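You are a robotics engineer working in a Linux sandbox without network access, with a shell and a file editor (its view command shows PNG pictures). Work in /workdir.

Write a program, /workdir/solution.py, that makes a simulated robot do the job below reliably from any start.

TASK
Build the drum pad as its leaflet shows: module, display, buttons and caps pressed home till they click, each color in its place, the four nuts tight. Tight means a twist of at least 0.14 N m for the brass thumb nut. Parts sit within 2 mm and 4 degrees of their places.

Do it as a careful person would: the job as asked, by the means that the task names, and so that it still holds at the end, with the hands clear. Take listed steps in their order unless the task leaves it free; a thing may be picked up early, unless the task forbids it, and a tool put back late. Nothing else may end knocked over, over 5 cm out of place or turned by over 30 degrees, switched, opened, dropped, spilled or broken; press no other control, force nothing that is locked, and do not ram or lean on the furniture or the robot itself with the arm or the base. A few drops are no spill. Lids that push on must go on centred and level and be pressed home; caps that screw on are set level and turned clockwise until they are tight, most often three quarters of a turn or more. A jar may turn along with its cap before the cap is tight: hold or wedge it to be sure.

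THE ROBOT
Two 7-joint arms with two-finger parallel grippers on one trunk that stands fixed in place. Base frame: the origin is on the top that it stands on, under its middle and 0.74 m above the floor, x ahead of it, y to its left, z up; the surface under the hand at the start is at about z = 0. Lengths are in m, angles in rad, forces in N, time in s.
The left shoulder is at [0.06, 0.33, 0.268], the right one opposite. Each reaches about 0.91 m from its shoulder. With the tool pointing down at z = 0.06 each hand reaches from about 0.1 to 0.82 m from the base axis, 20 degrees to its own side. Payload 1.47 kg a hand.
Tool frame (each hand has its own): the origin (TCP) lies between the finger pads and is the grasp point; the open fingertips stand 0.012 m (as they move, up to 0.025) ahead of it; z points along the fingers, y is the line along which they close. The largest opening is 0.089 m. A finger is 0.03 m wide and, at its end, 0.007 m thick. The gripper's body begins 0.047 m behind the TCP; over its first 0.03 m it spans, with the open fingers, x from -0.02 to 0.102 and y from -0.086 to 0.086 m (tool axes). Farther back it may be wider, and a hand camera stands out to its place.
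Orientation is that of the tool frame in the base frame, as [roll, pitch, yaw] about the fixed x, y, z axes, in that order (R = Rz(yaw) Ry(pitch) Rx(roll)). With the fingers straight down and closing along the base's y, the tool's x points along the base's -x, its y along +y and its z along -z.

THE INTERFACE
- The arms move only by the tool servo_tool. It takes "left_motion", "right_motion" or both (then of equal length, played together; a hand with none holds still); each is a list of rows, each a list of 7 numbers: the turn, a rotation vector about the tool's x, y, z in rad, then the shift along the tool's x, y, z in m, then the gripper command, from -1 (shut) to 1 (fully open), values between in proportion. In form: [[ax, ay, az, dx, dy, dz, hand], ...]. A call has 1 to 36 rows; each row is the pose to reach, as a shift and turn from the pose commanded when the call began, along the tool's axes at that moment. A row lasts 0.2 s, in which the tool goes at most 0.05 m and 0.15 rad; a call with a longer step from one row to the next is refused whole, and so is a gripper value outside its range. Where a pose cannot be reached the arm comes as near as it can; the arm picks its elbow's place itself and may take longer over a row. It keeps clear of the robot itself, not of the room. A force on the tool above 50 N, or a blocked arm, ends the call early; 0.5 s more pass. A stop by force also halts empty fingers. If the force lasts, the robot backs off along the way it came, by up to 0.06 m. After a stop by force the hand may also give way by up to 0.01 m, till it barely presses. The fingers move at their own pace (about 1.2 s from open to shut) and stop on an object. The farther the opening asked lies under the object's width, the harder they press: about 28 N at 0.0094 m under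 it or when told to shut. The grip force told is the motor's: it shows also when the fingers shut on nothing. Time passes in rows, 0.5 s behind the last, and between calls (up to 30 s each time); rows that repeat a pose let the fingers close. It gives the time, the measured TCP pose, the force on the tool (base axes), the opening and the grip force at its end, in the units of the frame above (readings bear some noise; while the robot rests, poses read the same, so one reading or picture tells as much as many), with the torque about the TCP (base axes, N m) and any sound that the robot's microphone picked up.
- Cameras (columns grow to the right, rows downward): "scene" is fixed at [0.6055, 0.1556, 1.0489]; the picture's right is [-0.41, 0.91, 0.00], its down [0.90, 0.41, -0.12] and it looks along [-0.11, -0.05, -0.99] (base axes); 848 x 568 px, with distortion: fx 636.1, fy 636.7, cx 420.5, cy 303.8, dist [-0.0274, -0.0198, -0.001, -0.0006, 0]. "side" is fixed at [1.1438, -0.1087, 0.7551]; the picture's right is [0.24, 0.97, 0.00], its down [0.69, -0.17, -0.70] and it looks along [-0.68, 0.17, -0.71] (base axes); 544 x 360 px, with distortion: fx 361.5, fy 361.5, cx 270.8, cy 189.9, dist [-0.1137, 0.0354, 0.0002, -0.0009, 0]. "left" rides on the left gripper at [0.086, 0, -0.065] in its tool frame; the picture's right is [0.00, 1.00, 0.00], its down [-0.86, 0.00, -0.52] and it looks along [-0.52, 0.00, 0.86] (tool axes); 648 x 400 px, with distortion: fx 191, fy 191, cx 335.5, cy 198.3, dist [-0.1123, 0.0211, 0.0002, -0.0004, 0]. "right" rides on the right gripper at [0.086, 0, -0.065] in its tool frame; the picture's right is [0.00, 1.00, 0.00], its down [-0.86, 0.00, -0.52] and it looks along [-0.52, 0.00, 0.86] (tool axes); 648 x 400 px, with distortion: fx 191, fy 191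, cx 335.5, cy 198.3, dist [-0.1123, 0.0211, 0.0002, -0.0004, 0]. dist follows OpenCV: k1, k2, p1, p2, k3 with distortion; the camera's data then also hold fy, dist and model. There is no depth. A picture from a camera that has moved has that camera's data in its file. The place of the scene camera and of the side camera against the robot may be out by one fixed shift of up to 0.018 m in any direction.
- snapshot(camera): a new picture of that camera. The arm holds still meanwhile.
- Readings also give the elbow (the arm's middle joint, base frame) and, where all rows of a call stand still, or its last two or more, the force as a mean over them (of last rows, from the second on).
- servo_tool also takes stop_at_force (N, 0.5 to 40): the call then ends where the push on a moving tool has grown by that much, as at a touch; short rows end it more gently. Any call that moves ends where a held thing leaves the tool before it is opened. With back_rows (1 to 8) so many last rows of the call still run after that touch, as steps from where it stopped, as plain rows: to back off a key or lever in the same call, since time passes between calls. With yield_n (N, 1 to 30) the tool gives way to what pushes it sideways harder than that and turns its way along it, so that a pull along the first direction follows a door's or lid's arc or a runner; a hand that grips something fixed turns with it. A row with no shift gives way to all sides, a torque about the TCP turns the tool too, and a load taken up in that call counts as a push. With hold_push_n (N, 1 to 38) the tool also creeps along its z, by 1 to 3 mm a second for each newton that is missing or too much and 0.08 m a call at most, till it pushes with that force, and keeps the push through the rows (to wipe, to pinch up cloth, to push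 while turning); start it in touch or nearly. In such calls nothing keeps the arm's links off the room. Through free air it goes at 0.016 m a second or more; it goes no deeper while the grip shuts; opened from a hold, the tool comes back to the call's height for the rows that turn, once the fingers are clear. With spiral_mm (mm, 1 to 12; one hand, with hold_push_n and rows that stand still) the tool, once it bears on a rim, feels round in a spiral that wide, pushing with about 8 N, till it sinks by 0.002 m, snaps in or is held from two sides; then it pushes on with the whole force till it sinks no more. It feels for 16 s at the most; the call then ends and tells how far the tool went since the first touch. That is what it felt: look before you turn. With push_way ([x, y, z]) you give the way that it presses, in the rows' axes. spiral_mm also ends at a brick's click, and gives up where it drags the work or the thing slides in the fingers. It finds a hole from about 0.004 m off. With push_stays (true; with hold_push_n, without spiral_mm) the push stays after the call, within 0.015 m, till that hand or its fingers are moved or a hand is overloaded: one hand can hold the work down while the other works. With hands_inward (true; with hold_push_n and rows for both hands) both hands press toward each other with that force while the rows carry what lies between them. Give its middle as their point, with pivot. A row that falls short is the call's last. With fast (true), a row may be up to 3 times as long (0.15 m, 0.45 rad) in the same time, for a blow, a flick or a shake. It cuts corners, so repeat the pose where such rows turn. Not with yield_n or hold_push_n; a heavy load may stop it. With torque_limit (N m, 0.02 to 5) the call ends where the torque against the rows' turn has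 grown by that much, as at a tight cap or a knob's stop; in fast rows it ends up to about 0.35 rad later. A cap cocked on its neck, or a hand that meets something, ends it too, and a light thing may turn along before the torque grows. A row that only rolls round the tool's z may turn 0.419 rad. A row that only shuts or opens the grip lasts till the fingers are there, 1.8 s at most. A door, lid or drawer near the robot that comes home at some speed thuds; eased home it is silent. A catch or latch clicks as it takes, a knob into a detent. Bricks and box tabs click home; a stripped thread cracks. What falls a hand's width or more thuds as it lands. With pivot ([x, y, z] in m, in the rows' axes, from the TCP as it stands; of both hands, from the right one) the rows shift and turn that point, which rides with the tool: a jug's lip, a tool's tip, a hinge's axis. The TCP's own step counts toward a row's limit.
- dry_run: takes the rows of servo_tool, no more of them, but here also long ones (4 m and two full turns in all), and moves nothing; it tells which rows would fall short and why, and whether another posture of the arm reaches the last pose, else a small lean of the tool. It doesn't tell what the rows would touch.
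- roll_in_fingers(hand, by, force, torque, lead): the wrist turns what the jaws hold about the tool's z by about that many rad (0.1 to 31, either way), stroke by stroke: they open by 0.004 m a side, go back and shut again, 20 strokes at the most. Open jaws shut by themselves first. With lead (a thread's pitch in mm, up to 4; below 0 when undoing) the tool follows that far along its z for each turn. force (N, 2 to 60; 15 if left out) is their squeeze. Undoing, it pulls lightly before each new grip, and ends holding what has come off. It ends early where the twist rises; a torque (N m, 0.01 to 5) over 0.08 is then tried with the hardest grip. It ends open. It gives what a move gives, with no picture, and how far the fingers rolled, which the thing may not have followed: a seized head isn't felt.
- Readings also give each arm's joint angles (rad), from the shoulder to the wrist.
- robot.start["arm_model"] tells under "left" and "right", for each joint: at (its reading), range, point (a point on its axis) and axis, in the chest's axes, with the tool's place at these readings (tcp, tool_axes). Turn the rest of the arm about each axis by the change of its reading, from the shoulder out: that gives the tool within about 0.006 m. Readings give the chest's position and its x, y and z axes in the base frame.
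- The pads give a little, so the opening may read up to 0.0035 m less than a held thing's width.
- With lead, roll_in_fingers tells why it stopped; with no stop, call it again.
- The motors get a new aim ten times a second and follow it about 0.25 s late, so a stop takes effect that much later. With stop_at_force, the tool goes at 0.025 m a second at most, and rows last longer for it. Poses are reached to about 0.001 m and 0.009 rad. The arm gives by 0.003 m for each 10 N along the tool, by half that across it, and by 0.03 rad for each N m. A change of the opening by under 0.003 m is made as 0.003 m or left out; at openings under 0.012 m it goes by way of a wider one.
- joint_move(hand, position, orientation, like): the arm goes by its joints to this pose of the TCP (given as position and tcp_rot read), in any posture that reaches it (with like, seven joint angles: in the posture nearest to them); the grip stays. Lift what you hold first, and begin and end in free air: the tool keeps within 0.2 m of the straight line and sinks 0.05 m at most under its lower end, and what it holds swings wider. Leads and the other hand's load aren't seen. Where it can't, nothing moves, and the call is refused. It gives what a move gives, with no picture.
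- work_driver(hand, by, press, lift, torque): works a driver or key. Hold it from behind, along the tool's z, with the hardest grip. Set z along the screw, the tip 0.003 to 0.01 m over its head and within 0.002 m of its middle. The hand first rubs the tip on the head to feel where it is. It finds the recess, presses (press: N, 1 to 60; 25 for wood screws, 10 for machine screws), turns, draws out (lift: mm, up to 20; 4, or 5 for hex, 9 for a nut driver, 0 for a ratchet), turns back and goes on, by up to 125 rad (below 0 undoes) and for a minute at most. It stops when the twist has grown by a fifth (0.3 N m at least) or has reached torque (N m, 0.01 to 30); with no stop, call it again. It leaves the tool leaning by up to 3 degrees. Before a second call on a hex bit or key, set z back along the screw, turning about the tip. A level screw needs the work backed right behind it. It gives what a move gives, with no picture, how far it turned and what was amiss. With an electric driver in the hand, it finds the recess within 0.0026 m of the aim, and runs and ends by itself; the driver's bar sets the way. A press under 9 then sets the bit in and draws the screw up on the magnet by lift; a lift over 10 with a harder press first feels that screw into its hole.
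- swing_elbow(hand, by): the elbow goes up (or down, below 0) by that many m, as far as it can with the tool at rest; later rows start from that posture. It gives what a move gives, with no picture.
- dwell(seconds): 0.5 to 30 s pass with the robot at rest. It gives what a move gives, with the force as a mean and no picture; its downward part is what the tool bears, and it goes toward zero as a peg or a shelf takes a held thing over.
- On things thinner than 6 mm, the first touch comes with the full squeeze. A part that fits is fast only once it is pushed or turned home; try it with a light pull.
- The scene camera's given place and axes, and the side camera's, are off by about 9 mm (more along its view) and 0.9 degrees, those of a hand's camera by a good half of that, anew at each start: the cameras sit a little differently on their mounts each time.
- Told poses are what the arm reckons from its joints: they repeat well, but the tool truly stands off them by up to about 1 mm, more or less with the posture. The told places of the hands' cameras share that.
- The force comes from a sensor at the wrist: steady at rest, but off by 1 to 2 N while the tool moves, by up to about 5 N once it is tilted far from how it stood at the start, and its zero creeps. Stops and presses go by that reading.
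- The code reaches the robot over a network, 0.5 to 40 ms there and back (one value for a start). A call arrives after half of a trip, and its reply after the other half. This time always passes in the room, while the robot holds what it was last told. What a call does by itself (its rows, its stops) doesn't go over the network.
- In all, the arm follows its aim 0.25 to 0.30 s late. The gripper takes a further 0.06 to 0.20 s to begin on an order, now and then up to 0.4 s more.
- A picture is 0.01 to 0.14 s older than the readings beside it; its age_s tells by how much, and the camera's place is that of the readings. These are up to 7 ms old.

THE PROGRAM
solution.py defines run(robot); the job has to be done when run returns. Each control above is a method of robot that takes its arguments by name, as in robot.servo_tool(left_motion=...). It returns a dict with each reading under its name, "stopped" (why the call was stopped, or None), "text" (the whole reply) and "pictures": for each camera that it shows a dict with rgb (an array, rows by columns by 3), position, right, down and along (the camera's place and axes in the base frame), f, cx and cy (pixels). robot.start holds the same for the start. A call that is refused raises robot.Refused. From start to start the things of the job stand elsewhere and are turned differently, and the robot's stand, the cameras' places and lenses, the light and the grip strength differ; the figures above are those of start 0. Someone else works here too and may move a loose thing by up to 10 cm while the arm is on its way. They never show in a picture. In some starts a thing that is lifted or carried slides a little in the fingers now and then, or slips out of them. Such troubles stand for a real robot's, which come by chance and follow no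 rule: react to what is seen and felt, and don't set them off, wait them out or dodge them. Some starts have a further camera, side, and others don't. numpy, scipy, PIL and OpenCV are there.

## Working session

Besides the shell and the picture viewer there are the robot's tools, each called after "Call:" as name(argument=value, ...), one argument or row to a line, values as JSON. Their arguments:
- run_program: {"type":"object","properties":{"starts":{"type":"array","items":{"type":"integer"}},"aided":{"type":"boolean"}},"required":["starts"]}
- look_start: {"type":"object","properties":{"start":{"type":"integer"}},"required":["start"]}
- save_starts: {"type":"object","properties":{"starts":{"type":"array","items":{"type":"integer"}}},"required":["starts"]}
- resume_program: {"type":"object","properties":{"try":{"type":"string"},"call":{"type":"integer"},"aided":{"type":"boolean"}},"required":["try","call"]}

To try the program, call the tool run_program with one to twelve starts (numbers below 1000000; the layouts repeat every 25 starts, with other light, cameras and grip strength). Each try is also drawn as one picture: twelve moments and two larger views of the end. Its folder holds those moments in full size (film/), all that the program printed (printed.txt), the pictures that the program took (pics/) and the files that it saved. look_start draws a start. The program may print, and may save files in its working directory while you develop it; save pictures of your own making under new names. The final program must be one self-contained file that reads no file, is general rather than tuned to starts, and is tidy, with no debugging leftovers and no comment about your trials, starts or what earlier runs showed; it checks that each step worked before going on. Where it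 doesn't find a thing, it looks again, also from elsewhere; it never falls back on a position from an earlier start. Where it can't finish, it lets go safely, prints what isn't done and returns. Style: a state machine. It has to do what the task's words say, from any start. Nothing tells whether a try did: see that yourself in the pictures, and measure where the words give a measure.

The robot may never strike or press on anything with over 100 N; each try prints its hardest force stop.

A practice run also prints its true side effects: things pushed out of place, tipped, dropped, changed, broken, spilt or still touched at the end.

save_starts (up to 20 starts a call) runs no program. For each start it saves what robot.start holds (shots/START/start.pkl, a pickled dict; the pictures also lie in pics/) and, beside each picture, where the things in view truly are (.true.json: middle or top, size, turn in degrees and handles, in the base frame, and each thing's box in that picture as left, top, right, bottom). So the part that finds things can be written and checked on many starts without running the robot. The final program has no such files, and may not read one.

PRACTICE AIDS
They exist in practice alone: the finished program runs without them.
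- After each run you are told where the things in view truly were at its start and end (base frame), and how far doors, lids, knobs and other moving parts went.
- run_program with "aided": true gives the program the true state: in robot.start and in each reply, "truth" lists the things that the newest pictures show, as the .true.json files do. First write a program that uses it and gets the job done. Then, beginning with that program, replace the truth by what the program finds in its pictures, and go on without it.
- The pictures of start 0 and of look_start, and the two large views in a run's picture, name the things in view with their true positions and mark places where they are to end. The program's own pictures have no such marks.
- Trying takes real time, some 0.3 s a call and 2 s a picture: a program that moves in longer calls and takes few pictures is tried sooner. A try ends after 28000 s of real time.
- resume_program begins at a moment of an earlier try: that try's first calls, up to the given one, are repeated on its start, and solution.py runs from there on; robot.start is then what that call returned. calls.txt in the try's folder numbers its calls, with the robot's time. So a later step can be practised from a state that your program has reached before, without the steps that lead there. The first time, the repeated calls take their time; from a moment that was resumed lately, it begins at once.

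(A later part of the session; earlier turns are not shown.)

```bash
cd /workdir && cat src/c_view.py src/d_arm.py
```

```text
# ------------------------------------------------------------------------------------------------
# Pictures
# ------------------------------------------------------------------------------------------------

class View:
    """A picture with its camera. A hand camera's place follows from the tool's and its mount."""

    def __init__(self, picture, arm=None):
        self.rgb = np.asarray(picture["rgb"], np.float32)
        self.focus = np.array([picture["f"], picture.get("fy", picture["f"])])
        self.middle = np.array([picture["cx"], picture["cy"]])
        self.lens = np.array(picture.get("dist", np.zeros(5)), float)
        self.told = Pose(picture["position"],
                         np.stack([picture[k] for k in ("right", "down", "along")], 1))
        self.arm, self.reading = arm, arm.reading if arm else None
        self.boxes = hand_boxes(arm.opening)[:7] if arm else []
        self.tints = self.shade = self.fields = None
        self.mask_hand()

    def mask_hand(self):
        clear = np.ones(self.rgb.shape[:2], np.uint8)
        for low, high in self.boxes:
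            corners = self.project(self.tool(box_points(low, high, 0.02)))
            cv2.fillConvexPoly(clear, cv2.convexHull(corners.astype(np.int32)), 0)
        self.clear = cv2.erode(clear, np.ones((5, 5)), borderValue=0)

    @property
    def tool(self):
        return self.reading.shifted(self.arm.bias)

    def in_tool_frame(self):
        view = copy.copy(self)
        view.reading = Pose(-self.arm.bias)
        return view

    def hide(self, points):
        """Leaves out what these points cover."""
        pixels = self.project(points).astype(np.int32)
        cv2.fillConvexPoly(self.clear, cv2.convexHull(pixels), 0)
        self.clear = cv2.erode(self.clear, np.ones((3, 3)))

    @property
    def camera(self):
        return self.tool * self.arm.mount if self.arm else self.told

    def project(self, points, camera=None):
        local = (camera or self.camera).local(points)
        flat = local[..., :2] / np.maximum(local[..., 2:], 1e-3)
        flat = flat / np.maximum(np.linalg.norm(flat, axis=-1, keepdims=True) / 3, 1)
        return self._distort(flat) * self.focus + self.middle

    def _distort(self, flat):
        k1, k2, p1, p2, k3 = self.lens
        x, y = flat[..., 0], flat[..., 1]
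        r2 = x * x + y * y
        gain = 1 + r2 * (k1 + r2 * (k2 + r2 * k3))
        return np.stack([x * gain + 2 * p1 * x * y + p2 * (r2 + 2 * x * x),
                         y * gain + 2 * p2 * x * y + p1 * (r2 + 2 * y * y)], -1)

    def sample(self, pixels, layer=None):
        """Values of the picture, or of a layer of its size, at pixels of any shape."""
        layer = self.rgb if layer is None else layer
        flat = np.asarray(pixels, np.float32).reshape(-1, 2)
        padded = np.resize(flat, (len(flat) // 512 + 1, 512, 2))
        values = cv2.remap(layer, padded, None, cv2.INTER_LINEAR)
        values = values.reshape(-1, *layer.shape[2:])[:len(flat)]
        return values.reshape(np.shape(pixels)[:-1] + layer.shape[2:])

    def tint(self, pixels, colour):
        """How much these pixels have that colour, from 0 to 1."""
        return self.sample(pixels, self.tints[colour]) / np.float32(255)

    def sees(self, points):
        """Whether points lie in the useful part of the picture and not behind the hand."""
        ahead = unit(self.camera.local(points))[..., 2] > 0.52
        return ahead & (self.sample(self.project(points), self.clear) > 0)

    def trace(self, edges, reach, masked=True):
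        """For edge samples, the nearby picture edge: its pixel, the normal, whether it's found."""
        points = edges[:, :3]
        pixels = self.project(points)
        along = unit(self.project(points + edges[:, 3:] * 1e-4) - pixels)
        normal = along[:, ::-1] * [1, -1]
        steps = np.arange(-reach - 1, reach + 1.01, 0.5)
        comb = pixels[:, None] + steps[:, None] * normal[:, None]
        profile = sum(self.sample(comb + k * along[:, None]) for k in (-1, 0, 1)) / 3
        slope = np.linalg.norm(profile[:, 2:] - profile[:, :-2], axis=2)
        steps = steps[2:-2]
        before, here, after = slope[:, :-2], slope[:, 1:-1], slope[:, 2:]
        merit = here * (here >= before) * (here >= after) * np.exp(-0.5 * (steps / reach) ** 2)
        best = (np.arange(len(points)), merit.argmax(1))
        bend = np.minimum(before[best] - 2 * here[best] + after[best], -1e-3)
        offset = steps[best[1]] + np.clip(0.25 * (before[best] - after[best]) / bend, -0.5, 0.5)
        found = (merit[best] > 3.5) & (self.sees(points) | (not masked))
        return pixels + offset[:, None] * normal, normal, found


def ground_grid(centre, half, cell, z):
    """Points of a level square grid; x grows with the columns and y with the rows."""
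    ticks = np.arange(-int(half / cell), int(half / cell) + 1) * cell
    x, y = np.meshgrid(centre[0] + ticks, centre[1] + ticks)
    return np.stack([x, y, np.full_like(x, z)], -1)


def edge_field(view, grid):
    """Edges of the picture laid onto a grid, as cosine and sine of twice their direction."""
    top = view.sample(view.project(grid))
    top = np.log(cv2.GaussianBlur(top, (0, 0), 0.7) + 25)
    dx, dy = (cv2.Sobel(top, -1, *order, scale=1 / 8) for order in ((1, 0), (0, 1)))
    field = np.stack([(dy * dy - dx * dx).sum(2), -2 * (dx * dy).sum(2)], -1)
    field /= np.linalg.norm(field, axis=2, keepdims=True) + 0.05 ** 2
    seen = cv2.erode(view.sees(grid).astype(np.uint8), np.ones((3, 3)))
    return cv2.GaussianBlur(field * seen[..., None], (0, 0), 0.7)


def search_panel(panel, view, centre, radius, yaws, cell):
    """The level pose at centre's height, within radius and at one of yaws, that suits best."""
    margin = int(np.hypot(*panel.size) / 2 / cell) + 2
    half = (int(radius / cell) + margin + 0.5) * cell
    layers = [(edge_field(view, ground_grid(centre, half, cell, centre[2] + z)),
               panel.edges[np.isclose(panel.edges[:, 2], z)]) for z in np.unique(panel.edges[:, 2])]
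    grid = ground_grid(centre, half, cell, centre[2])
    tint = np.where(view.sees(grid), panel.tint(view.sample(view.project(grid))), 0.3)
    size = len(grid) - 2 * margin

    def gathered(layer, points, pose):
        cells = np.round(pose(points)[:, :2] / cell).astype(int) + margin
        return (layer[row:row + size, column:column + size] for column, row in cells)

    best, best_score = None, -np.inf
    for yaw in yaws:
        pose = Pose.flat((0, 0, 0), yaw)
        score = 0
        for field, edges in layers:
            double = 2 * (np.arctan2(edges[:, 4], edges[:, 3]) + yaw)
            ways = np.c_[np.cos(double), np.sin(double)].astype(np.float32)
            for patch, way in zip(gathered(field, edges[:, :3], pose), ways):
                score = score + patch[..., 0] * way[0] + patch[..., 1] * way[1]
        share = sum(gathered(tint, panel.face, pose)) / len(panel.face)
        score = score / len(panel.edges) * (0.2 + share)
        row, column = np.unravel_index(score.argmax(), score.shape)
        if score[row, column] > best_score:
            best, best_score = Pose.flat(grid[row + margin, column + margin], yaw), score.max()
    return best


def edge_misfit(view, points, traced, camera=None):
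    pixels, normal, found = traced
    return ((view.project(points, camera) - pixels) * normal).sum(1)[found]


LEVEL = np.array([0.02, 0.02, 1e-5, 1e-5, 1e-5, 0.2])
LIFTED = np.array([0.02, 0.02, 0.005, 1e-5, 1e-5, 0.2])
LOOSE = np.array([0.02, 0.02, 0.005, 0.05, 0.05, 0.2])
ADRIFT = np.array([0.03, 0.03, 0.02, 0.2, 0.2, 0.2])


def fit_edges(edges, pose, views, freedom=LEVEL, reaches=(4, 2.5, 1.5, 1.5)):
    """Fits a pose to the pictures' edges. Gives it and the share of seen edges that agree."""
    start = pose
    for reach in reaches:
        traced = [view.trace(placed(edges, pose), reach) for view in views]
        moved = start.step_to(pose)

        def residuals(step):
            points = pose.nudged(step)(edges[:, :3])
            return np.concatenate([edge_misfit(v, points, t) for v, t in zip(views, traced)])

        step = least_squares(residuals, 6, lambda s: (moved + s) / freedom, 0.2 + reach / 5, 3)
        agree = (np.abs(residuals(step)) < 0.8).sum()
        pose = pose.nudged(step)
    seen = sum(view.sees(pose(edges[:, :3])).sum() for view in views)
    return pose, agree / max(seen, 0.25 * len(edges))


def find_panel(name, view, near, radius=0.05):
    """A panel's pose in one close picture and the share of its edges that agree."""
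    panel, fits = PANELS[name], []
    yaws = near.yaw + np.arange(-6, 7, 1.5) * DEG
    for rise in (0, -6 * MM, 6 * MM, -12 * MM, 12 * MM):
        rough = search_panel(panel, view, near.p + UP * rise, radius, yaws, 2 * MM)
        fits.append(fit_edges(panel.edges, rough, [view], LOOSE, (5, 3, 2, 1.5)))
        if fits[-1][1] > 0.8:
            break
    return max(fits, key=lambda fit: fit[1])


def adjust(arm, panels, traces, tips, noise):
    """One fit of mount, arm height and panels to traced edges. Gives the panels and the misfit."""
    off = np.r_[MOUNT.step_to(arm.mount), arm.bias[2]]

    def unpack(x):
        return arm.mount.nudged(x[:6]), UP * x[6], {
            name: panels[name].nudged(np.r_[step[:2], 0, 0, 0, step[2]])
            for name, step in zip(panels, x[7:].reshape(-1, 3))}

    def residuals(x):
        mount, rise, poses = unpack(x)
        points = {name: pose(PANELS[name].edges[:, :3]) - rise for name, pose in poses.items()}
        return np.concatenate(
            [edge_misfit(v, points[name], t, v.tool * mount) for v, name, t in traces]
            + [edge_misfit(v, v.tool(FINGERTIPS[:, :3]), t, v.tool * mount) for v, t in tips])

    x = least_squares(residuals, 7 + 3 * len(panels), lambda x: (off + x[:7]) / MOUNT_SPREAD, noise)
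    misfit = np.percentile(np.abs(residuals(x)), 75)
    arm.mount, rise, panels = unpack(x)
    arm.bias = arm.bias + rise
    return panels, misfit


def calibrate(arm, views, shown, panels):
    """Calibrates a hand's camera on its views, of which each shows the named panel well or None."""
    traces, arm.mount, arm.bias = [], MOUNT, np.zeros(3)
    for view, name in zip(views, shown):
        pose, share = find_panel(name, view, panels[name]) if name else (None, 0)
        if share > 0.65:
            traces.append((view, name, view.trace(placed(PANELS[name].edges, pose), 1.5)))
    if len(traces) < 2:
        return panels, np.inf
    panels, misfit = adjust(arm, {name: panels[name] for _, name, _ in traces}, traces, [], 5)
    for reach in (3, 2, 1.5):
        for view in views:
            view.mask_hand()
        traces = [(view, name, view.trace(placed(PANELS[name].edges, pose), reach))
                  for view in views for name, pose in panels.items()]
        tips = [(view, view.trace(placed(FINGERTIPS, view.tool), reach, False)) for view in views]
        panels, misfit = adjust(arm, panels, [t for t in traces if t[2][2].sum() > 20], tips,
                                0.2 + reach / 5)
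    return panels, misfit


# ------------------------------------------------------------------------------------------------
# The arms
# ------------------------------------------------------------------------------------------------

WRIST = np.array([0, 0, -0.25])
BRISK = (0.08, 0.3)
CARRYING = (0.035, 0.25)
STEADY = (0.03, 0.14)
SLOW = (0.005, 0.1)
FEELING = (0.002, 0.1)
ELBOW_HELD = [0, 1, 3, 4, 5, 6]


class Setback(Exception):
    """Something didn't go as it should; the text tells what."""


class FellShort(Setback):
    """An arm couldn't get to where it was sent."""


class Arm:
    """One arm: its readings, the pose last commanded (aim), its kinematics and its moves."""

    def __init__(self, robot, side):
        self.robot, self.side = robot, side
        chest = Pose(robot.start["chest position"], np.transpose(robot.start["chest axes"]))
        model = robot.start["arm_model"][side]
        self.zero, self.limits = np.array(model["at"]), np.array(model["range"])
        self.pivots, self.hinges = chest(model["point"]), unit(model["axis"] @ chest.R.T)
        tool_axes = turn(turn_vector(np.transpose(model["tool_axes"])))
        self.tool = chest * Pose(model["tcp"], tool_axes)
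        self.shoulder, self.senses = self.pivots[0], np.sign(self.hinges[:, 2])
        outward = np.sign(self.shoulder[1]) * 25 * DEG
        self.home = Pose(self.shoulder + 0.27 * level(outward), pointing(outward)).at_height(0.36)
        self.mount, self.bias, self.grip = MOUNT, np.zeros(3), FULL_OPENING
        self.missed, self.clicked, self.leaflet_top = [], False, UP[None]
        self.read(robot.start)
        self.aim = self.pose

    def read(self, reply):
        def value(name):
            return np.array(reply[f"{self.side}_{name}"], float)

        axes = Rotation.from_euler("xyz", value("tcp_rot")).as_matrix()
        self.reading = Pose(value("position"), axes)
        self.joints, self.opening = value("joint angles"), float(value("gripper_width"))
        self.force, self.torque = value("ft_force"), value("ft_torque")
        self.clicked |= any(sound in str(reply.get("heard")) for sound in ("snap", "click"))
        return reply

    @property
    def pose(self):
        return self.reading.shifted(self.bias)

    @property
    def twist(self):
        """How far the last joint has turned the camera's side to the left."""
        return self.joints[6] * self.senses[6]

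    def look(self):
        return View(self.robot.snapshot(camera=self.side)["pictures"][self.side], self)

    def azimuth(self, point):
        return heading(point - self.shoulder)

    def forward(self, joints):
        """For rows of joint angles: the tool's poses, and a point and the axis of each joint."""
        link, points, axes = Poses(0 * joints[:, :3], [np.eye(3)] * len(joints)), [], []
        for pivot, hinge, angles in zip(self.pivots, self.hinges, (joints - self.zero).T):
            points.append(link.p + link.R @ pivot)
            axes.append(link.R @ hinge)
            turned = link.R @ Rotation.from_rotvec(np.outer(angles, hinge)).as_matrix()
            link = Poses(points[-1] - turned @ pivot, turned)
        return link * self.tool, np.stack(points, 1), np.stack(axes, 1)

    def approach(self, joints, places, axes, free=slice(7)):
        """Joint angles one least step nearer to these tool poses, and how far off they were."""
        reached, points, hinges = self.forward(joints)
        error = np.c_[places - reached.p, turn_vector(axes @ reached.R.transpose(0, 2, 1))]
        slope = np.concatenate([np.cross(hinges, reached.p[:, None] - points), hinges], 2)[:, free]
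        step = np.linalg.solve(slope @ slope.transpose(0, 2, 1) + 1e-4 * np.eye(slope.shape[1]),
                               slope @ error[..., None])[..., 0]
        joints = joints.copy()
        joints[:, free] += step / np.maximum(1, np.abs(step).max(1, keepdims=True) / 0.5)
        return joints, np.abs(error).max(1)

    def spare(self, joints):
        return np.minimum(joints - self.limits[:, 0], self.limits[:, 1] - joints).min(1)

    def gap(self, joints):
        """How far the upper arm, its bulge at the shoulder and the forearm keep off the leaflet."""
        _, points, axes = self.forward(joints)
        share = np.linspace(0, 1, 12)[:, None]

        def link(first, last, share):
            return points[:, [first]] + share * (points[:, [last]] - points[:, [first]])

        inward = -np.sign(self.shoulder[1]) * axes[:, [1]]
        links = [(link(1, 2, share), 0.045),
                 (link(1, 2, 0.56 * share - 0.08) + inward * (0.055 + 0.03 * share), 0.037 * (1 + share)),
                 (link(3, 5, share), 0.065 + 0.04 * ramp(np.abs(joints[:, 4, None, None]), 0.2, 1))]
        return np.min([(np.linalg.norm(middle[:, :, None] - self.leaflet_top, axis=3) - radius).min((1, 2))
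                       for middle, radius in links], 0)

    def polar(self, tools):
        """The wrist's radius and azimuth about the shoulder, and the tool's angles from there."""
        wrist = tools.p + tools.R @ WRIST
        yaw, lean, roll = pointing_angles(tools.R)
        azimuth = self.azimuth(wrist)
        return np.array([apart(wrist, self.shoulder), azimuth, wrap(yaw - azimuth), lean, roll])

    def postures(self, tools):
        """Joint angles with the elbow high for these poses, and which are in easy reach."""
        _, azimuth, twist, lean, roll = self.polar(tools)
        joints = np.tile([0, 0, 0, 1.6, 0, np.pi - 1.6, 0], (len(tools), 1))
        joints[:, 0], joints[:, 6] = azimuth * self.senses[0], twist * self.senses[6]
        for share in np.minimum(np.arange(15) / 7, 1):
            axes = pointing(azimuth + twist, lean * share, roll * share)
            joints, error = self.approach(joints, tools.p + (tools.R - axes) @ WRIST, axes, ELBOW_HELD)
        easy = ((error < MM) & (self.spare(joints) > 0.1) & (joints[:, 1] > -1)
                & (joints[:, 3] > 0.4) & (joints[:, 5] > 0.3))
        for pose in self.missed:
            easy &= (np.linalg.norm(tools.p - pose.p, axis=1) > 0.08) | (
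                (tools.R * pose.R).sum((1, 2)) < 1 + 2 * np.cos(0.3))
        return joints, easy

    def arc(self, goal, ease=0):
        """A way round the shoulder to goal. With ease, the arm is drawn in and righted on the way."""
        ends = self.polar(Poses.of(self.aim, goal))
        ends[2, 0] = self.twist + wrap(ends[2, 0] - self.twist)
        share = np.linspace(0, 1, 25)
        radius, azimuth, twist, lean, roll = ends[:, :1] + share * np.diff(ends)
        bow = ease * np.sin(np.pi * share)
        axes = pointing(azimuth + twist, lean * (1 - bow), roll * (1 - bow))
        wrist = self.shoulder + (radius + bow * (0.42 - radius) / 2)[:, None] * level(azimuth)
        places = wrist - axes @ WRIST
        places[:, 2] = self.aim.p[2] + share * (goal.p[2] - self.aim.p[2])
        return Poses(places, axes)

    def play(self, poses, **options):
        """Runs through poses, one a row. True if it was stopped on the way."""
        command = float(np.clip(2 * self.grip / FULL_OPENING - 1, -1, 1))
        for first in range(0, len(poses), 36):
            rows, last = [], np.zeros(3)
            for pose in poses[first:first + 36]:
                vector = turn_vector(self.aim.R.T @ pose.R)
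                last = min(vector, vector - 2 * np.pi * unit(vector),
                           key=lambda v: np.linalg.norm(v - last))
                rows.append([*map(float, last), *map(float, self.aim.local(pose.p)), command])
            if self.heed(self.robot.servo_tool(**{f"{self.side}_motion": rows}, **options), pose):
                return True
        return False

    def go_by_joints(self, joints):
        """In free air, takes the posture nearest to joints that has the tool at its aim."""
        angles = Rotation.from_matrix(self.aim.R).as_euler("xyz")
        if self.heed(self.robot.joint_move(hand=self.side, position=(self.aim.p - self.bias).tolist(),
                                           orientation=angles.tolist(), like=joints.tolist()), self.aim):
            raise Setback(f"the {self.side} arm was stopped on its way")

    def heed(self, reply, goal):
        """Takes in the reply to a move to goal. True if it was stopped."""
        self.read(reply)
        self.aim = self.pose if reply["stopped"] else goal
        if "left the tool" in str(reply["stopped"]):
            raise Setback("it left the fingers")
        return bool(reply["stopped"])

    @staticmethod
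    def spaced(path, pace):
        """Picks rows from a finely sampled path, evenly and no farther apart than pace allows."""
        steps = np.array([a.step_to(b) for a, b in zip(path, path[1:])])
        lengths = (np.linalg.norm(steps.reshape(-1, 2, 3), axis=2) / pace).max(1) + 1e-9
        gone, rows = np.r_[0, np.cumsum(lengths)], []
        for mark in np.linspace(0, gone[-1], int(np.ceil(gone[-1])) + 1)[1:]:
            k = min(np.searchsorted(gone, mark), len(steps)) - 1
            rows.append(path[k].nudged(steps[k] * (mark - gone[k]) / lengths[k]))
        return rows

    def move(self, goal, pace=STEADY, **options):
        """A short, straight move. True if it was stopped."""
        return self.play(self.spaced([self.aim, goal], pace), **options)

    def lift(self, by):
        return self.move(self.aim.raised(by))

    def lower(self, by, force, pace=FEELING):
        """Goes down by so much, or till it touches with that force. True if it touched."""
        return self.move(self.aim.raised(-by), pace, stop_at_force=force)

    def before_sag(self, rows):
        """How many of the rows can be run before the elbow sinks to one side or nears the leaflet."""
        joints = self.joints[None]
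        for count, pose in enumerate(rows):
            for _ in range(2):
                joints, _ = self.approach(joints, pose.p, pose.R)
            if abs(joints[0, 2]) > 0.55 or self.gap(joints)[0] < 0.02:
                return count
        return len(rows)

    def right_elbow(self):
        """With the tool at rest in free air, swings the elbow upright or away from the leaflet."""
        joints, ways, scores = np.tile(self.joints, (2, 1)), [], []
        possible = np.ones(2, bool)
        for swing in np.linspace(self.joints[2], [-0.35, 0.35], 30):
            joints = np.c_[joints[:, :2], swing, joints[:, 3:]]
            for _ in range(2):
                joints, error = self.approach(joints, self.aim.p, self.aim.R, ELBOW_HELD)
            possible &= (error < MM) & (self.spare(joints) > 0.08) | (not ways)
            ways.append(joints)
            scores.append(np.where(possible, np.minimum(self.gap(joints), 0.03) - 0.01 * np.abs(swing), -1))
        last, side = np.unravel_index(np.argmax(scores), np.shape(scores))
        way = np.array(ways)[:last + 1, side]
        while abs(way[-1, 2] - way[0, 2]) > 0.08:
            astray = np.linalg.norm(self.forward((way + way[0]) / 2)[0].p - self.aim.p, axis=1)
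            way = way[max(1, (np.maximum.accumulate(astray) < 6 * MM).sum() - 1):]
            self.go_by_joints(way[0])

    def follow(self, path, goal, pace):
        """Goes up to a path, along it and down to goal. On the path it rights the elbow as needed."""
        up, along, down = (
            [] if all(pose.near(leg[0], 0.1 * MM, 0.001) for pose in leg) else self.spaced(leg, pace) + leg[-1:]
            for leg in ([self.aim, path[0]], path, [path[-1], goal]))
        rows, least = up + along + down or [goal], len(up)
        while rows:
            count = self.before_sag(rows)
            if len(rows) == len(down):
                count = len(rows)
            sagging = count < len(rows)
            if sagging:
                count = min(max(count, least), len(rows) - len(down))
            if self.play(rows[:count], fast=pace is not STEADY):
                raise Setback(f"the {self.side} arm was stopped on its way")
            if sagging:
                with contextlib.suppress(self.robot.Refused):
                    self.right_elbow()
            rows, least = rows[count:], 1
        if not self.pose.near(goal, 2 * MM, 0.015):
            self.play([goal] * 2)
        if not self.pose.near(goal, 2 * MM, 0.015) and self.pose.near(goal, 15 * MM, 0.1):
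            self.aim = self.pose
            self.move(goal)
        if not self.pose.near(goal, 3 * MM, 0.03):
            self.aim = self.pose
            self.missed.append(goal)
            raise FellShort(f"the {self.side} arm fell short")

    def settle(self, goal, distance=0.45 * MM, angle=0.012):
        """Sinks a little, and takes out what the readings show it to be off the line above goal."""
        for _ in range(3):
            step = self.pose.step_to(goal)
            step[3:] *= np.linalg.norm(step[3:]) > angle
            if np.linalg.norm(step[:2]) < distance and not step[3:].any():
                break
            self.move(self.aim.nudged(np.r_[0.7 * step[:2], -MM, 0.7 * step[3:]]))

    def open_to(self, opening):
        self.grip = opening
        self.play([self.aim])

    def press(self, forces, floor):
        """Presses down in stages, giving way sideways, till it clicks or the tool is at floor.

        forces(z) is the most that it may press with at the height z. It ends without load.
        """
        zero = self.force
        self.lower(self.pose.p[2] - floor, 4, (0.003, 0.1))
        for _ in range(30):
            push, z = self.force - zero, self.pose.p[2]
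            if self.clicked or push[2] > forces(z) - 1 or z < floor:
                break
            depth = np.clip((forces(z) - push[2]) / 3.5, 0.7, 3.5)
            self.move(self.aim.shifted(np.r_[push[:2] / 7, -depth] * MM))
        self.move(self.pose)

    def roll_to(self, twist, step=0.41, **options):
        """Turns about the tool's axis till the last joint stands at twist. True if stopped."""
        angles = np.linspace(0, self.twist - twist, int(abs(self.twist - twist) / step) + 2)[1:]
        return self.play([self.aim * Pose.flat((0, 0, 0), a) for a in angles], **options)

    def unwind(self):
        """In free air, brings the joints back to the usual posture if they have left it."""
        joints = self.postures(Poses.of(self.pose))[0][0]
        if np.abs(joints - self.joints).max() > 1.3:
            self.go_by_joints(joints)
```

```bash
cd /workdir && cat src/e_parts.py src/f_bench.py
```

```text
# ------------------------------------------------------------------------------------------------
# Finding the small parts
# ------------------------------------------------------------------------------------------------

EVEN = np.array([1.2 * MM, 1.2 * MM, 1e-5, 1e-4, 1e-4, 0.1])
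ASKEW = np.array([1.2 * MM, 1.2 * MM, 1.2 * MM, 0.12, 0.12, 0.12])
SEATED = np.array([0.6 * MM, 0.6 * MM, 1.5 * MM, 0.02, 0.02, 0.03])
GRASPED = np.array([1.2 * MM, 1e-5, 1e-5, 1e-4, 1e-4, 0.1])


class Part:
    """A small part as it was seen.

    score tells how well its shape suited the pictures, and lead by how much better than any other
    guess. freedom is how far a fit may move it, and nothing of it shows below the height floor.
    """

    def __init__(self, kind, colour, pose, score=0.0):
        self.kind, self.colour, self.pose, self.score = kind, colour, pose, score
        self.shape, self.freedom, self.lead, self.floor = SHAPES[kind], EVEN, 0.0, -np.inf

    def at(self, pose):
        moved = copy.copy(self)
        moved.pose = pose
        return moved

    def edges(self, view):
        edges, bold = self.shape.edges(self.pose.local(view.camera.p))
        edges = placed(edges, self.pose)
        seen = view.sees(edges[:, :3]) & (edges[:, 2] > self.floor)
        return edges[seen], bold[seen]

    @property
    def skin(self):
        return self.pose(self.shape.skin)


def ramp(value, low, high):
    return np.clip((value - low) / (high - low), 0, 1).astype(np.float32)


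def paint(view, mat):
    """Gives a view its layers: how much each pixel has each colour, and the edges' directions."""
    pixels = view.project(mat[view.sees(mat)])
    over_mat = np.zeros_like(view.clear)
    over_mat[tuple(pixels.T[::-1].astype(int))] = 1
    over_mat = cv2.morphologyEx(over_mat, cv2.MORPH_CLOSE, np.ones((11, 11)))
    wood = view.sample(pixels)
    wood = wood[(wood[:, 2] < 0.87 * wood[:, 1]) & (wood[:, 2] > 0.55 * wood[:, 1])
                & (wood[:, 0] > wood[:, 1]) & (wood[:, 0] < 1.4 * wood[:, 1]) & (wood[:, 0] < 250)]
    wood = np.median(wood / wood[:, 1:2], 0) if len(wood) > 40 else np.array([1.19, 1, 0.74])
    rgb = cv2.GaussianBlur(view.rgb, (0, 0), 0.6)
    r, g, b = np.moveaxis(np.log((rgb + 6) / (175 * wood + 6)).astype(np.float32), -1, 0)
    a, c = r - g, b - g
    around = cv2.medianBlur(view.rgb[..., 2].astype(np.uint8), 91 if view.arm else 61)
    gleam = np.log((rgb[..., 2] + 6) / (around + 6.0))
    grey = ramp(c, 0.04, 0.13) * ramp(c, 0.6, 0.4) * ramp(abs(a + 0.1), 0.35, 0.2)
    gold = ramp(c, -0.12, -0.35) * ramp(a, -0.45, -0.3) * ramp(a + 0.2 * c, 0.3, 0.15)
    warm = ramp(a + 0.2 * c, -0.16, -0.06)
    blue = ramp(c, 0.36, 0.6) * ramp(a, -0.05, -0.25)
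    tints = {
        "red": ramp(a, 0.2, 0.55) * ramp(c, -0.15, 0.05) * ramp(c, 0.7, 0.5),
        "green": ramp(a, -0.3, -0.6) * ramp(c, 0.25, 0.05), "blue": blue,
        "yellow": gold * (1 - 0.6 * warm), "brass": gold * (0.4 + 0.6 * warm),
        "white": grey * ramp(gleam + 0.5 * over_mat, 0.1, 0.33),
        "slate": np.maximum(blue, grey * ramp(gleam, -0.25, -0.6))}
    view.tints = {colour: (255 * tint).astype(np.uint8) for colour, tint in tints.items()}
    view.shade = g.copy()
    shades = np.stack([0.5 * g, a, 1.3 * c], -1)
    dx, dy = (cv2.Sobel(shades, -1, *order, scale=1 / 8) for order in ((1, 0), (0, 1)))
    field = np.stack([(dx * dx - dy * dy).sum(2), 2 * (dx * dy).sum(2)], -1)
    field /= np.linalg.norm(field, axis=2, keepdims=True) + 0.028 ** 2
    view.fields = [cv2.GaussianBlur(field * view.clear[..., None], (0, 0), s) for s in (0.6, 1.5)]


def sharpness(view, point):
    """Pixels a mm at point, counting less toward the picture's rim."""
    local = view.camera.local(point)
    return view.focus[0] * MM / np.linalg.norm(local, axis=-1) * np.sqrt(abs(unit(local)[..., 2]))


def shifted_points(part, points, steps):
    """Points of the part after each small shift and turn of it."""
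    reach = points @ part.pose.R.T
    return part.pose.p + steps[:, None, :3] + reach + np.cross(steps[:, None, 3:], reach)


def hole_merit(part, view, steps):
    """For each step, whether the end that faces the view is dark in its middle as it should be."""
    eye = unit(part.pose.local(view.camera.p))
    end = np.sign(eye[2])
    reach = np.r_[[np.zeros(3)], ring(0, 0, 0, 5.5, 6)[:, :3]] + UP * end * part.shape.height / 2
    points = shifted_points(part, reach, steps)
    shades = view.sample(view.project(points), view.shade)
    dark = ramp(np.median(shades[:, 1:], axis=1) - shades[:, 0], 0.08, 0.4)
    merit = 2 * dark - 1 if end in part.shape.holes else -dark
    return merit * ramp(abs(eye[2]), 0.25, 0.55) * view.sees(points[0]).all()


def suit(part, views, steps=np.zeros((1, 6)), blur=False):
    """For each small shift and turn of the part, how well its edges suit the pictures."""
    total, weight = np.zeros(len(steps)), 1e-9
    for view in views:
        edges, bold = part.edges(view)
        if not bold.any():
            continue
        points, scale = edges[:, :3], sharpness(view, part.pose.p)
        ways = np.concatenate([np.broadcast_to(np.eye(3)[:, None], (3,) + points.shape),
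                               np.cross(np.eye(3)[:, None], points - part.pose.p),
                               [edges[:, 3:], 0 * points]])
        pixels = view.project(points + 1e-4 * ways)
        slopes = (pixels[:7] - pixels[7]) / 1e-4
        normal = unit(slopes[6])[:, ::-1] * [1, -1]
        double = np.c_[normal[:, 0] ** 2 - normal[:, 1] ** 2, 2 * normal.prod(1)]
        pixels = pixels[7] + np.tensordot(steps, slopes[:6], 1)
        merit = np.einsum("sek,ek->s", view.sample(pixels, view.fields[blur]), double)
        for side in (1, -1):
            beside = pixels[:, bold] + side * (1.3 + 1.2 * scale * blur) * normal[bold]
            merit += side * view.tint(beside, part.colour).sum(1)
        middle = (pixels[:, bold] + pixels.mean(1, keepdims=True)) / 2
        merit += 0.5 * (view.tint(middle, part.colour) - 0.7).sum(1)
        if part.shape.holes and not blur:
            merit += 5 * hole_merit(part, view, steps)
        total += merit * scale
        weight += (bold.sum() + 0.3 * (~bold).sum()) * scale
    return total / weight / 2


SCATTER = np.random.default_rng(0).standard_normal((5, 150, 6)) * np.sign(np.arange(150))[:, None]


def unrest(part, ground, steps):
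    """For each step, by how much the part would sink into the ground or lack support."""
    points = shifted_points(part, part.shape.skin[::3], steps)
    sunk = (ground.widened(-3)(points) - points[..., 2]).max(1)
    gaps = points[..., 2] - ground.widened(3)(points)
    sides = [(points[0] - part.pose.p) @ level(a * 60 * DEG) > 2 * MM for a in range(6)]
    hanging = np.max([gaps[:, side].min(1) for side in sides], 0)
    return np.maximum(sunk - 0.8 * MM, 0) + np.maximum(hanging - MM, 0)


def improve(part, views, spread, ground=None):
    """The part moved, within a few times spread, to where it suits the pictures best."""
    def merit(steps, blur):
        scores = suit(part, views, steps, blur)
        return scores - 40 * unrest(part, ground, steps) if ground else scores

    for scatter, size in zip(SCATTER, (1, 0.7, 0.5, 0.3, 0.15)):
        steps = scatter * spread * size
        if not part.shape.box:
            steps[:, 3:] -= np.outer(steps[:, 3:] @ part.pose.axis, part.pose.axis)
        part = part.at(part.pose.nudged(steps[np.argsort(-merit(steps, size > 0.5))[:5]].mean(0)))
    part.score = float(merit(np.zeros((1, 6)), False)[0])
    return part


def polish(part, views, freedom, reaches=(1.5, 1)):
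    """The part fitted to a fraction of a pixel."""
    start = part.pose
    for reach in reaches:
        pose, edges = part.pose, [e[bold] for e, bold in map(part.edges, views)]
        traced = [view.trace(e, reach) for view, e in zip(views, edges)]
        points = [pose.local(e[:, :3]) for e in edges]
        moved = start.step_to(pose)

        def residuals(step):
            return np.concatenate([edge_misfit(view, pose.nudged(step)(p), t)
                                   for view, p, t in zip(views, points, traced)])

        part = part.at(pose.nudged(
            least_squares(residuals, 6, lambda s: (moved + s) / freedom, 0.5, 2)))
    return part


def turn_to_tab(part, views):
    """A display turned so that its gold tab lies where the pictures show it; others as they are."""
    if part.kind != "display":
        return part
    angles = np.arange(-50, 50.1, 2) * DEG
    spots = part.pose(np.array([9, 10.5, 12])[:, None, None] * MM * level(angles - np.pi / 2)
                      + UP * (part.shape.height / 2 + 0.7 * MM))
    gold = np.full(len(angles), 1e-6)
    for view in views:
        r, _, b = np.moveaxis(view.sample(view.project(spots)), -1, 0)
        gold += np.maximum(r - 1.5 * b, 0).sum(0) * sharpness(view, part.pose.p)
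    gold = ramp(gold / gold.max(), 0.3, 0.7)
    return part.at(part.pose * Pose.flat((0, 0, 0), gold @ angles / gold.sum()))


def groove(part, view):
    """How deep a dark ring shows on the near side of the part's top, as around a nut's collar."""
    ways = level(heading(part.pose.local(view.camera.p)) + np.linspace(-0.8, 0.8, 7))
    spots = np.arange(4, 8.6, 0.5)[:, None, None] * MM * ways + UP * part.shape.height / 2
    shades = view.sample(view.project(part.pose(spots)), view.shade).mean(1)
    rims = np.minimum(np.maximum.accumulate(shades), np.maximum.accumulate(shades[::-1])[::-1])
    return (rims - shades).max()


def in_fingers(part, view):
    """The pose of a held part in the tool's frame, as the hand's view shows it."""
    views = [view.in_tool_frame()]
    fit = improve(part, views, GRASPED)
    if part.shape.holes:
        upturned = improve(part.at(part.pose * Pose(R=turn([np.pi, 0, 0]))), views, GRASPED)
        fit = upturned if upturned.score > fit.score - 0.05 else fit
    return polish(fit, views, 2 * GRASPED, (6, 4, 2.5, 1.5, 1) if part.shape.box else (4, 2.5, 1.5, 1)).pose


def attitudes(kind, askew):
    """The ways in which a part can rest on even ground, or askew against a step."""
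    yaws = np.arange(0, 360, 15) * DEG
    if SHAPES[kind].box:
        leans = [turn(level(a) * 25 * DEG) for a in yaws[::4]] if askew else [np.eye(3)]
        return [lean @ turn(UP * a) for lean in leans for a in yaws]
    lying = (84, 65, 108) if kind == "button" else (90, 55, 125)
    tipped = ([(25, yaws[::3]), (155, yaws[::3]), (lying[1], yaws), (lying[2], yaws)] if askew
              else [(0, [0]), (180, [0]), (lying[0], yaws)])
    return [turn(UP * a) @ turn([0, tilt * DEG, 0]) for tilt, headings in tipped for a in headings]


def alike(a, b, angle=40 * DEG):
    """Whether two parts are of one kind and turned much the same way."""
    axes = slice(0 if a.shape.box else 2, 3)
    return a.kind == b.kind and (a.pose.R * b.pose.R).sum(0)[axes].min() > np.cos(angle)


def match(kind, colour, point, ground, views):
    """The likeliest poses near point for such a part at rest on the ground."""
    shape = SHAPES[kind]
    size = np.abs(shape.skin).max()
    ticks = np.arange(-8, 9) * 2 * MM
    shifts = np.array([(x, y, 0, 0, 0, 0) for x in ticks for y in ticks
                       if np.hypot(x, y) < 0.6 * size + 2 * MM])
    levels = np.unique(ground(point + ring(0, 0, 0, size / MM + 6, 16)[:, :3]))
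    fits = []
    for askew in (False, True)[:len(levels)]:
        rough = []
        for axes in attitudes(kind, askew):
            part = Part(kind, colour, Pose(point, axes).at_height(shape.depth(axes)))
            points = shifted_points(part, shape.skin[::3], shifts)
            rises = np.maximum((ground.widened(-3)(points) - points[..., 2]).max(1), levels[0])
            if not askew:
                rises = levels[np.abs(rises[:, None] - levels).argmin(1)]
            steps = shifts + np.outer(rises, [0, 0, 1, 0, 0, 0])
            scores = suit(part, views[:3], steps, True)
            rough.append(Part(kind, colour, part.pose.nudged(steps[scores.argmax()]), scores.max()))
        starts = []
        for part in sorted(rough, key=lambda part: -part.score):
            if len(starts) < 4 and part.score > 0.2 and not any(alike(part, s) for s in starts):
                starts.append(part)
        for part in starts:
            part.freedom = ASKEW if askew else EVEN
            fit = improve(part, views, part.freedom, ground)
            fit.score -= 0.025 * askew
            if kind == "nut" and fit.pose.tilt < 35 * DEG:
                fit.score -= np.mean([groove(fit, view) for view in views])
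            fits.append(fit)
    return fits


def match_seat(kind, colour, seat, ground, views):
    """The likeliest poses for such a part that has dropped into that seat."""
    part = Part(kind, colour, seat)
    part.freedom, part.floor = SEATED, ground.widened(-4)(seat.p) - MM
    return [improve(part.at(seat.raised(rise * MM)), views, SEATED) for rise in (1, 5, 9)]


def blobs(views, grid, cell):
    """Places on a grid of points where the views agree on a colour, the clearest first."""
    weights = [view.sees(grid) * sharpness(view, grid) ** 2 for view in views]
    pixels = [view.project(grid) for view in views]
    found = []
    for colour in KINDS:
        share = sum(w * view.tint(p, colour)
                    for view, w, p in zip(views, weights, pixels)) / (sum(weights) + 0.05)
        core = ndimage.gaussian_filter(share, 4 * MM / cell)
        rise = core - 0.8 * ndimage.gaussian_filter(share, 20 * MM / cell)
        peaks = (rise == ndimage.maximum_filter(rise, int(18 * MM / cell))) & (rise > 0.2)
        found += list(zip(rise[peaks], itertools.repeat(colour), grid[peaks]))
    return sorted(found, key=lambda blob: -blob[0])


def identify(colour, point, ground, views, seats):
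    """The part of that colour near point, on the ground or in one of the free seats, or None."""
    fits = [fit for kind in KINDS[colour] for fit in match(kind, colour, point, ground, views)]
    fits += [fit for kind, seat in seats if kind in KINDS[colour] and apart(seat.p, point) < 0.02
             for fit in match_seat(kind, colour, seat, ground, views)]
    if not fits:
        return None
    best = max(fits, key=lambda fit: fit.score)
    best.lead = best.score - max([fit.score for fit in fits if not alike(fit, best)], default=0)
    best = polish(turn_to_tab(best, views), views, best.freedom, (1.5, 1, 1))
    best.floor = -np.inf
    return best


# ------------------------------------------------------------------------------------------------
# What stands on the table
# ------------------------------------------------------------------------------------------------

class Relief:
    """Heights above the table, in cells of 1 mm around the mat. Called with points, it gives them."""

    CORNER = np.array([-0.7, -0.35])

    def __init__(self, mat, heights=None):
        self.mat, self.wider = mat, {}
        self.heights = np.zeros((900, 1400), np.uint16) if heights is None else heights

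    def cells(self, points):
        cells = (self.mat.local(points)[..., :2] - self.CORNER) / MM + 0.5
        return np.clip(cells, 0, np.array(self.heights.shape[::-1]) - 1).astype(np.int32)

    def __call__(self, points):
        cells = self.cells(points)
        return self.heights[cells[..., 1], cells[..., 0]] * (0.1 * MM)

    def with_blocks(self, blocks):
        """With these boxes on it, each given with the pose of its frame."""
        heights = self.heights.copy()
        corners = [pose(box_points(*box, 1)) for pose, box in blocks]
        for points in sorted(corners, key=lambda points: points[:, 2].max()):
            cv2.fillConvexPoly(heights, cv2.convexHull(self.cells(points)),
                               round(points[:, 2].max() / (0.1 * MM)))
        return Relief(self.mat, np.maximum(heights, self.heights))

    def with_parts(self, parts):
        heights = self.heights.copy()
        for part in parts:
            skin = part.skin
            np.maximum.at(heights, tuple(self.cells(skin).T[::-1]),
                          np.maximum(skin[:, 2] / (0.1 * MM), 0).astype(np.uint16))
        return Relief(self.mat, heights)

    def widened(self, by):
        """With everything wider on all sides by so many mm, or narrower."""
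        if by not in self.wider:
            disc = cv2.getStructuringElement(cv2.MORPH_ELLIPSE, (2 * abs(by) + 1,) * 2)
            change = cv2.dilate if by > 0 else cv2.erode
            self.wider[by] = Relief(self.mat, change(self.heights, disc))
        return self.wider[by]


def search_kit(scene):
    """Rough poses of the three panels from the scene camera."""
    def search(name, centre, radius, yaws, cell):
        centre = np.r_[centre[:2], PANELS[name].rest]
        return search_panel(PANELS[name], scene, centre, radius, yaws, cell)

    case = search("case", (0.45, 0), 0.35, np.arange(0, 180, 4) * DEG, 4 * MM)
    if case.R[:2, 1] @ case.p[:2] > 0:
        case = Pose.flat(case.p, case.yaw + np.pi)
    yaws = case.yaw + np.array([-4, 0, 4, 176, 180, 184]) * DEG
    return {"case": case, **{name: search(name, case.p, 0.42, yaws, 3 * MM)
                             for name in ("board", "plate")}}


def align_scene(scene, rough, panels):
    """Corrects the scene camera's place so that it shows the panels where they were measured."""
    case = panels["case"]
    edges = np.vstack([placed(PANELS[name].edges, case.inverse() * panels[name]) for name in panels])
    true, seen = (np.array([poses[name].p @ [1, 1j, 0] for name in panels])
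                  for poses in (panels, rough))
    twist = np.angle(np.vdot(true - true.mean(), seen - seen.mean()))
    shown, _ = fit_edges(edges, Pose.flat(rough["case"].p, case.yaw + twist), [scene],
                         np.array([0.03] * 5 + [0.1]), (8, 6, 4, 3, 2, 1.5, 1.5))
    scene.told = case * shown.inverse() * scene.told


def search_leaflet(scene, case):
    """The pose of the leaflet's foot. It stands behind the case and is whiter than what's around."""
    points = LEAFLET_EDGES[:, :3]
    inward = unit(points.mean(0) - points) * 9 * MM
    u, v = np.meshgrid(np.arange(-0.25, 0.25, 0.006), np.arange(0.12, 0.3, 0.004))
    feet = case.at_height(0)(np.c_[u.ravel(), v.ravel(), np.zeros(u.size)])
    white, best = scene.rgb.min(2), []
    for angle in np.arange(-30, 31, 1.5) * DEG:
        axes = turn(UP * (case.yaw + angle))
        inner, outer = (scene.project(feet[:, None] + (points + k * inward) @ axes.T) for k in (1, -1))
        seen = scene.sample(inner, scene.clear) & scene.sample(outer, scene.clear)
        scores = (np.clip(scene.sample(inner, white) - scene.sample(outer, white), -40, 50) * seen).sum(1)
        best.append((scores.max(), Pose(feet[scores.argmax()], axes)))
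    return fit_edges(LEAFLET_EDGES, max(best, key=lambda b: b[0])[1], [scene], LEVEL, (4, 3, 2))[0]


class Bench:
    """The mat, the leaflet, the panels, the loose parts and the parts that are fitted."""

    def __init__(self, panels, leaflet):
        self.panels, self.leaflet = dict(panels), leaflet
        self.mat = panels["case"].at_height(0)
        self.stands = [(panels[name].at_height(0), box) for name in panels for box in PANELS[name].stand]
        self.loose, self.fitted, self.mounted, self.fallen = [], [], {}, set()
        self.update()

    @property
    def case(self):
        return self.panels["case"]

    def update(self):
        """Brings the ground up to date with the panels."""
        for name, place in self.mounted.items():
            self.panels[name] = self.case * place
        blocks = [(pose, box) for name, pose in self.panels.items() for box in PANELS[name].blocks]
        self.ground = Relief(self.mat).with_blocks(
            [(self.mat, MAT_BLOCK)] + self.stands + blocks + [(self.leaflet, b) for b in LEAFLET_BLOCKS])

    def obstacles(self, but=None):
        fitted = [part.at(self.case * part.pose) for part in self.fitted]
        return self.ground.with_parts([part for part in self.loose if part is not but] + fitted)

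    def outline(self, name, view):
        """The edges that a view should show of a panel; of the case, with what is mounted in it."""
        places = {name: Pose(), **(self.mounted if name == "case" else {})}
        top = "plate" if "plate" in places else name
        edges = np.vstack([placed(PANELS[key].edges, places[key])
                           for key in places if top != "plate" or key == top])
        for part in self.fitted:
            if part.kind in ("button", "cap"):
                edges = edges[apart(edges[:, :3], part.pose.p) > 0.014]
        points = self.panels[name](edges[:, :3])
        rays = points + np.arange(0.007, 0.08, 0.002)[:, None, None] * unit(view.camera.p - points)
        return edges[(self.obstacles().widened(2)(rays) < rays[..., 2] + MM).all(0)], top, places[top]

    def locate(self, view, name="case", freedom=LIFTED, spot=(0, 0, 0)):
        """Finds a panel again, most exactly at a spot of its frame. Gives its pose as seen."""
        (edges, top, place), old = self.outline(name, view), self.panels[name]
        fallen = name in self.fallen
        freedom = ADRIFT if fallen else freedom
        pose, share = fit_edges(edges, old, [view], freedom, (8, 5) * fallen + (4, 2.5, 1.5, 1.2))
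        if share < 0.65:
            yaws = self.panels[top].yaw + np.arange(-40, 41, 2) * DEG
            rough = search_panel(PANELS[top], view, self.panels[top].p, 0.11, yaws, 2 * MM)
            again = fit_edges(edges, rough * place.inverse(), [view], freedom)
            pose, share = max((pose, share), again, key=lambda fit: fit[1])
        if share < 0.45:
            raise Setback(f"the {name} doesn't show where it was")
        ray = pose(spot) - view.camera.p
        point = view.camera.p + ray * (old(spot)[2] - view.camera.p[2]) / ray[2]
        self.panels[name] = pose if fallen else Pose.flat(point, pose.yaw) * Pose(np.negative(spot))
        self.update()
        return pose

    def find_again(self, name, scene):
        """Finds a panel that has fallen, in the scene camera's picture."""
        rough = search_panel(PANELS[name], scene, np.r_[self.case.p[:2], 0.03], 0.42,
                             np.arange(0, 360, 4) * DEG, 3 * MM)
        self.panels[name] = fit_edges(PANELS[name].edges, rough, [scene], ADRIFT)[0]
        self.fallen.add(name)
        self.update()

    def renew(self, found, views, centre, radius, wanted):
        """Replaces the loose parts that the views show by those found, up to the numbers wanted."""
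        kept = [part for part in self.loose
                if (apart(part.pose.p, centre) > radius or len(self.showing(views, part.pose.p)) < 2)
                and all(apart(part.pose.p, new.pose.p) > 0.014 for new in found)]
        self.loose, wanted = [], list(wanted)
        for part in sorted(found + kept, key=lambda part: -part.score - 0.1 * (part in found)):
            if (part.kind, part.colour) in wanted:
                wanted.remove((part.kind, part.colour))
                self.loose.append(part)

    def paint(self, view):
        (u0, v0, _), (u1, v1, z) = MAT_BLOCK + np.array([[4, 4, 0], [-4, -4, 0]]) * MM
        if not view.tints:
            paint(view, self.mat(np.mgrid[u0:u1:3 * MM, v0:v1:3 * MM, z:z:1j].reshape(3, -1).T))
        return view

    def showing(self, views, point):
        """Those of the views that show point and what is around it, the sharpest first."""
        around = point + box_points((-0.012, -0.012, 0), (0.012, 0.012, 0.012), 0.012)
        shown = []
        for view in views:
            ray = point + np.arange(0.012, 0.3, 0.002)[:, None] * unit(view.camera.p - point)
            if view.sees(around).mean() > 0.85 and (self.ground(ray) < ray[:, 2] + 3 * MM).all():
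                shown.append(view)
        return sorted(shown, key=lambda view: -sharpness(view, point))[:5]

    def find_parts(self, views, centre, radius, lost=None, steps=()):
        """The loose parts within radius of centre.

        One of the colour lost may also lie on a panel, or stand in the seat of one of the steps.
        """
        seats = [(step.kind, self.case * step.place) for step in steps]
        grid = ground_grid(centre, radius + 0.05, 3 * MM, 0)
        grid[..., 2] = self.ground.widened(-4)(grid) + 9 * MM
        found = [part.at(self.case * part.pose) for part in self.fitted]
        for _, colour, point in blobs(views, grid, 3 * MM):
            u, v, _ = self.mat.local(point)
            taken = any(part.colour == colour and np.linalg.norm(part.skin - point, axis=1).min() < 0.009
                        for part in found)
            built_on = self.ground(point) > MAT + MM or any(
                PANELS[name].covers(pose, point, 4 * MM) for name, pose in self.panels.items())
            if (taken or apart(point, centre) > radius + 0.02 or abs(u) > 0.58 or not -0.26 < v < 0.24
                    or point[2] > 0.075 or (built_on and colour != lost)):
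                continue
            shown = self.showing(views, point)
            part = identify(colour, point, self.ground, shown, seats) if len(shown) > 1 else None
            if part and part.score > 0.27:
                found.append(part)
        kept = found[:len(self.fitted)]
        for part in sorted(found[len(kept):], key=lambda part: -part.score):
            if all(np.linalg.norm(part.pose.p - other.pose.p) > 0.016 for other in kept):
                kept.append(part)
        return [part for part in kept[len(self.fitted):] if apart(part.pose.p, centre) < radius]
```

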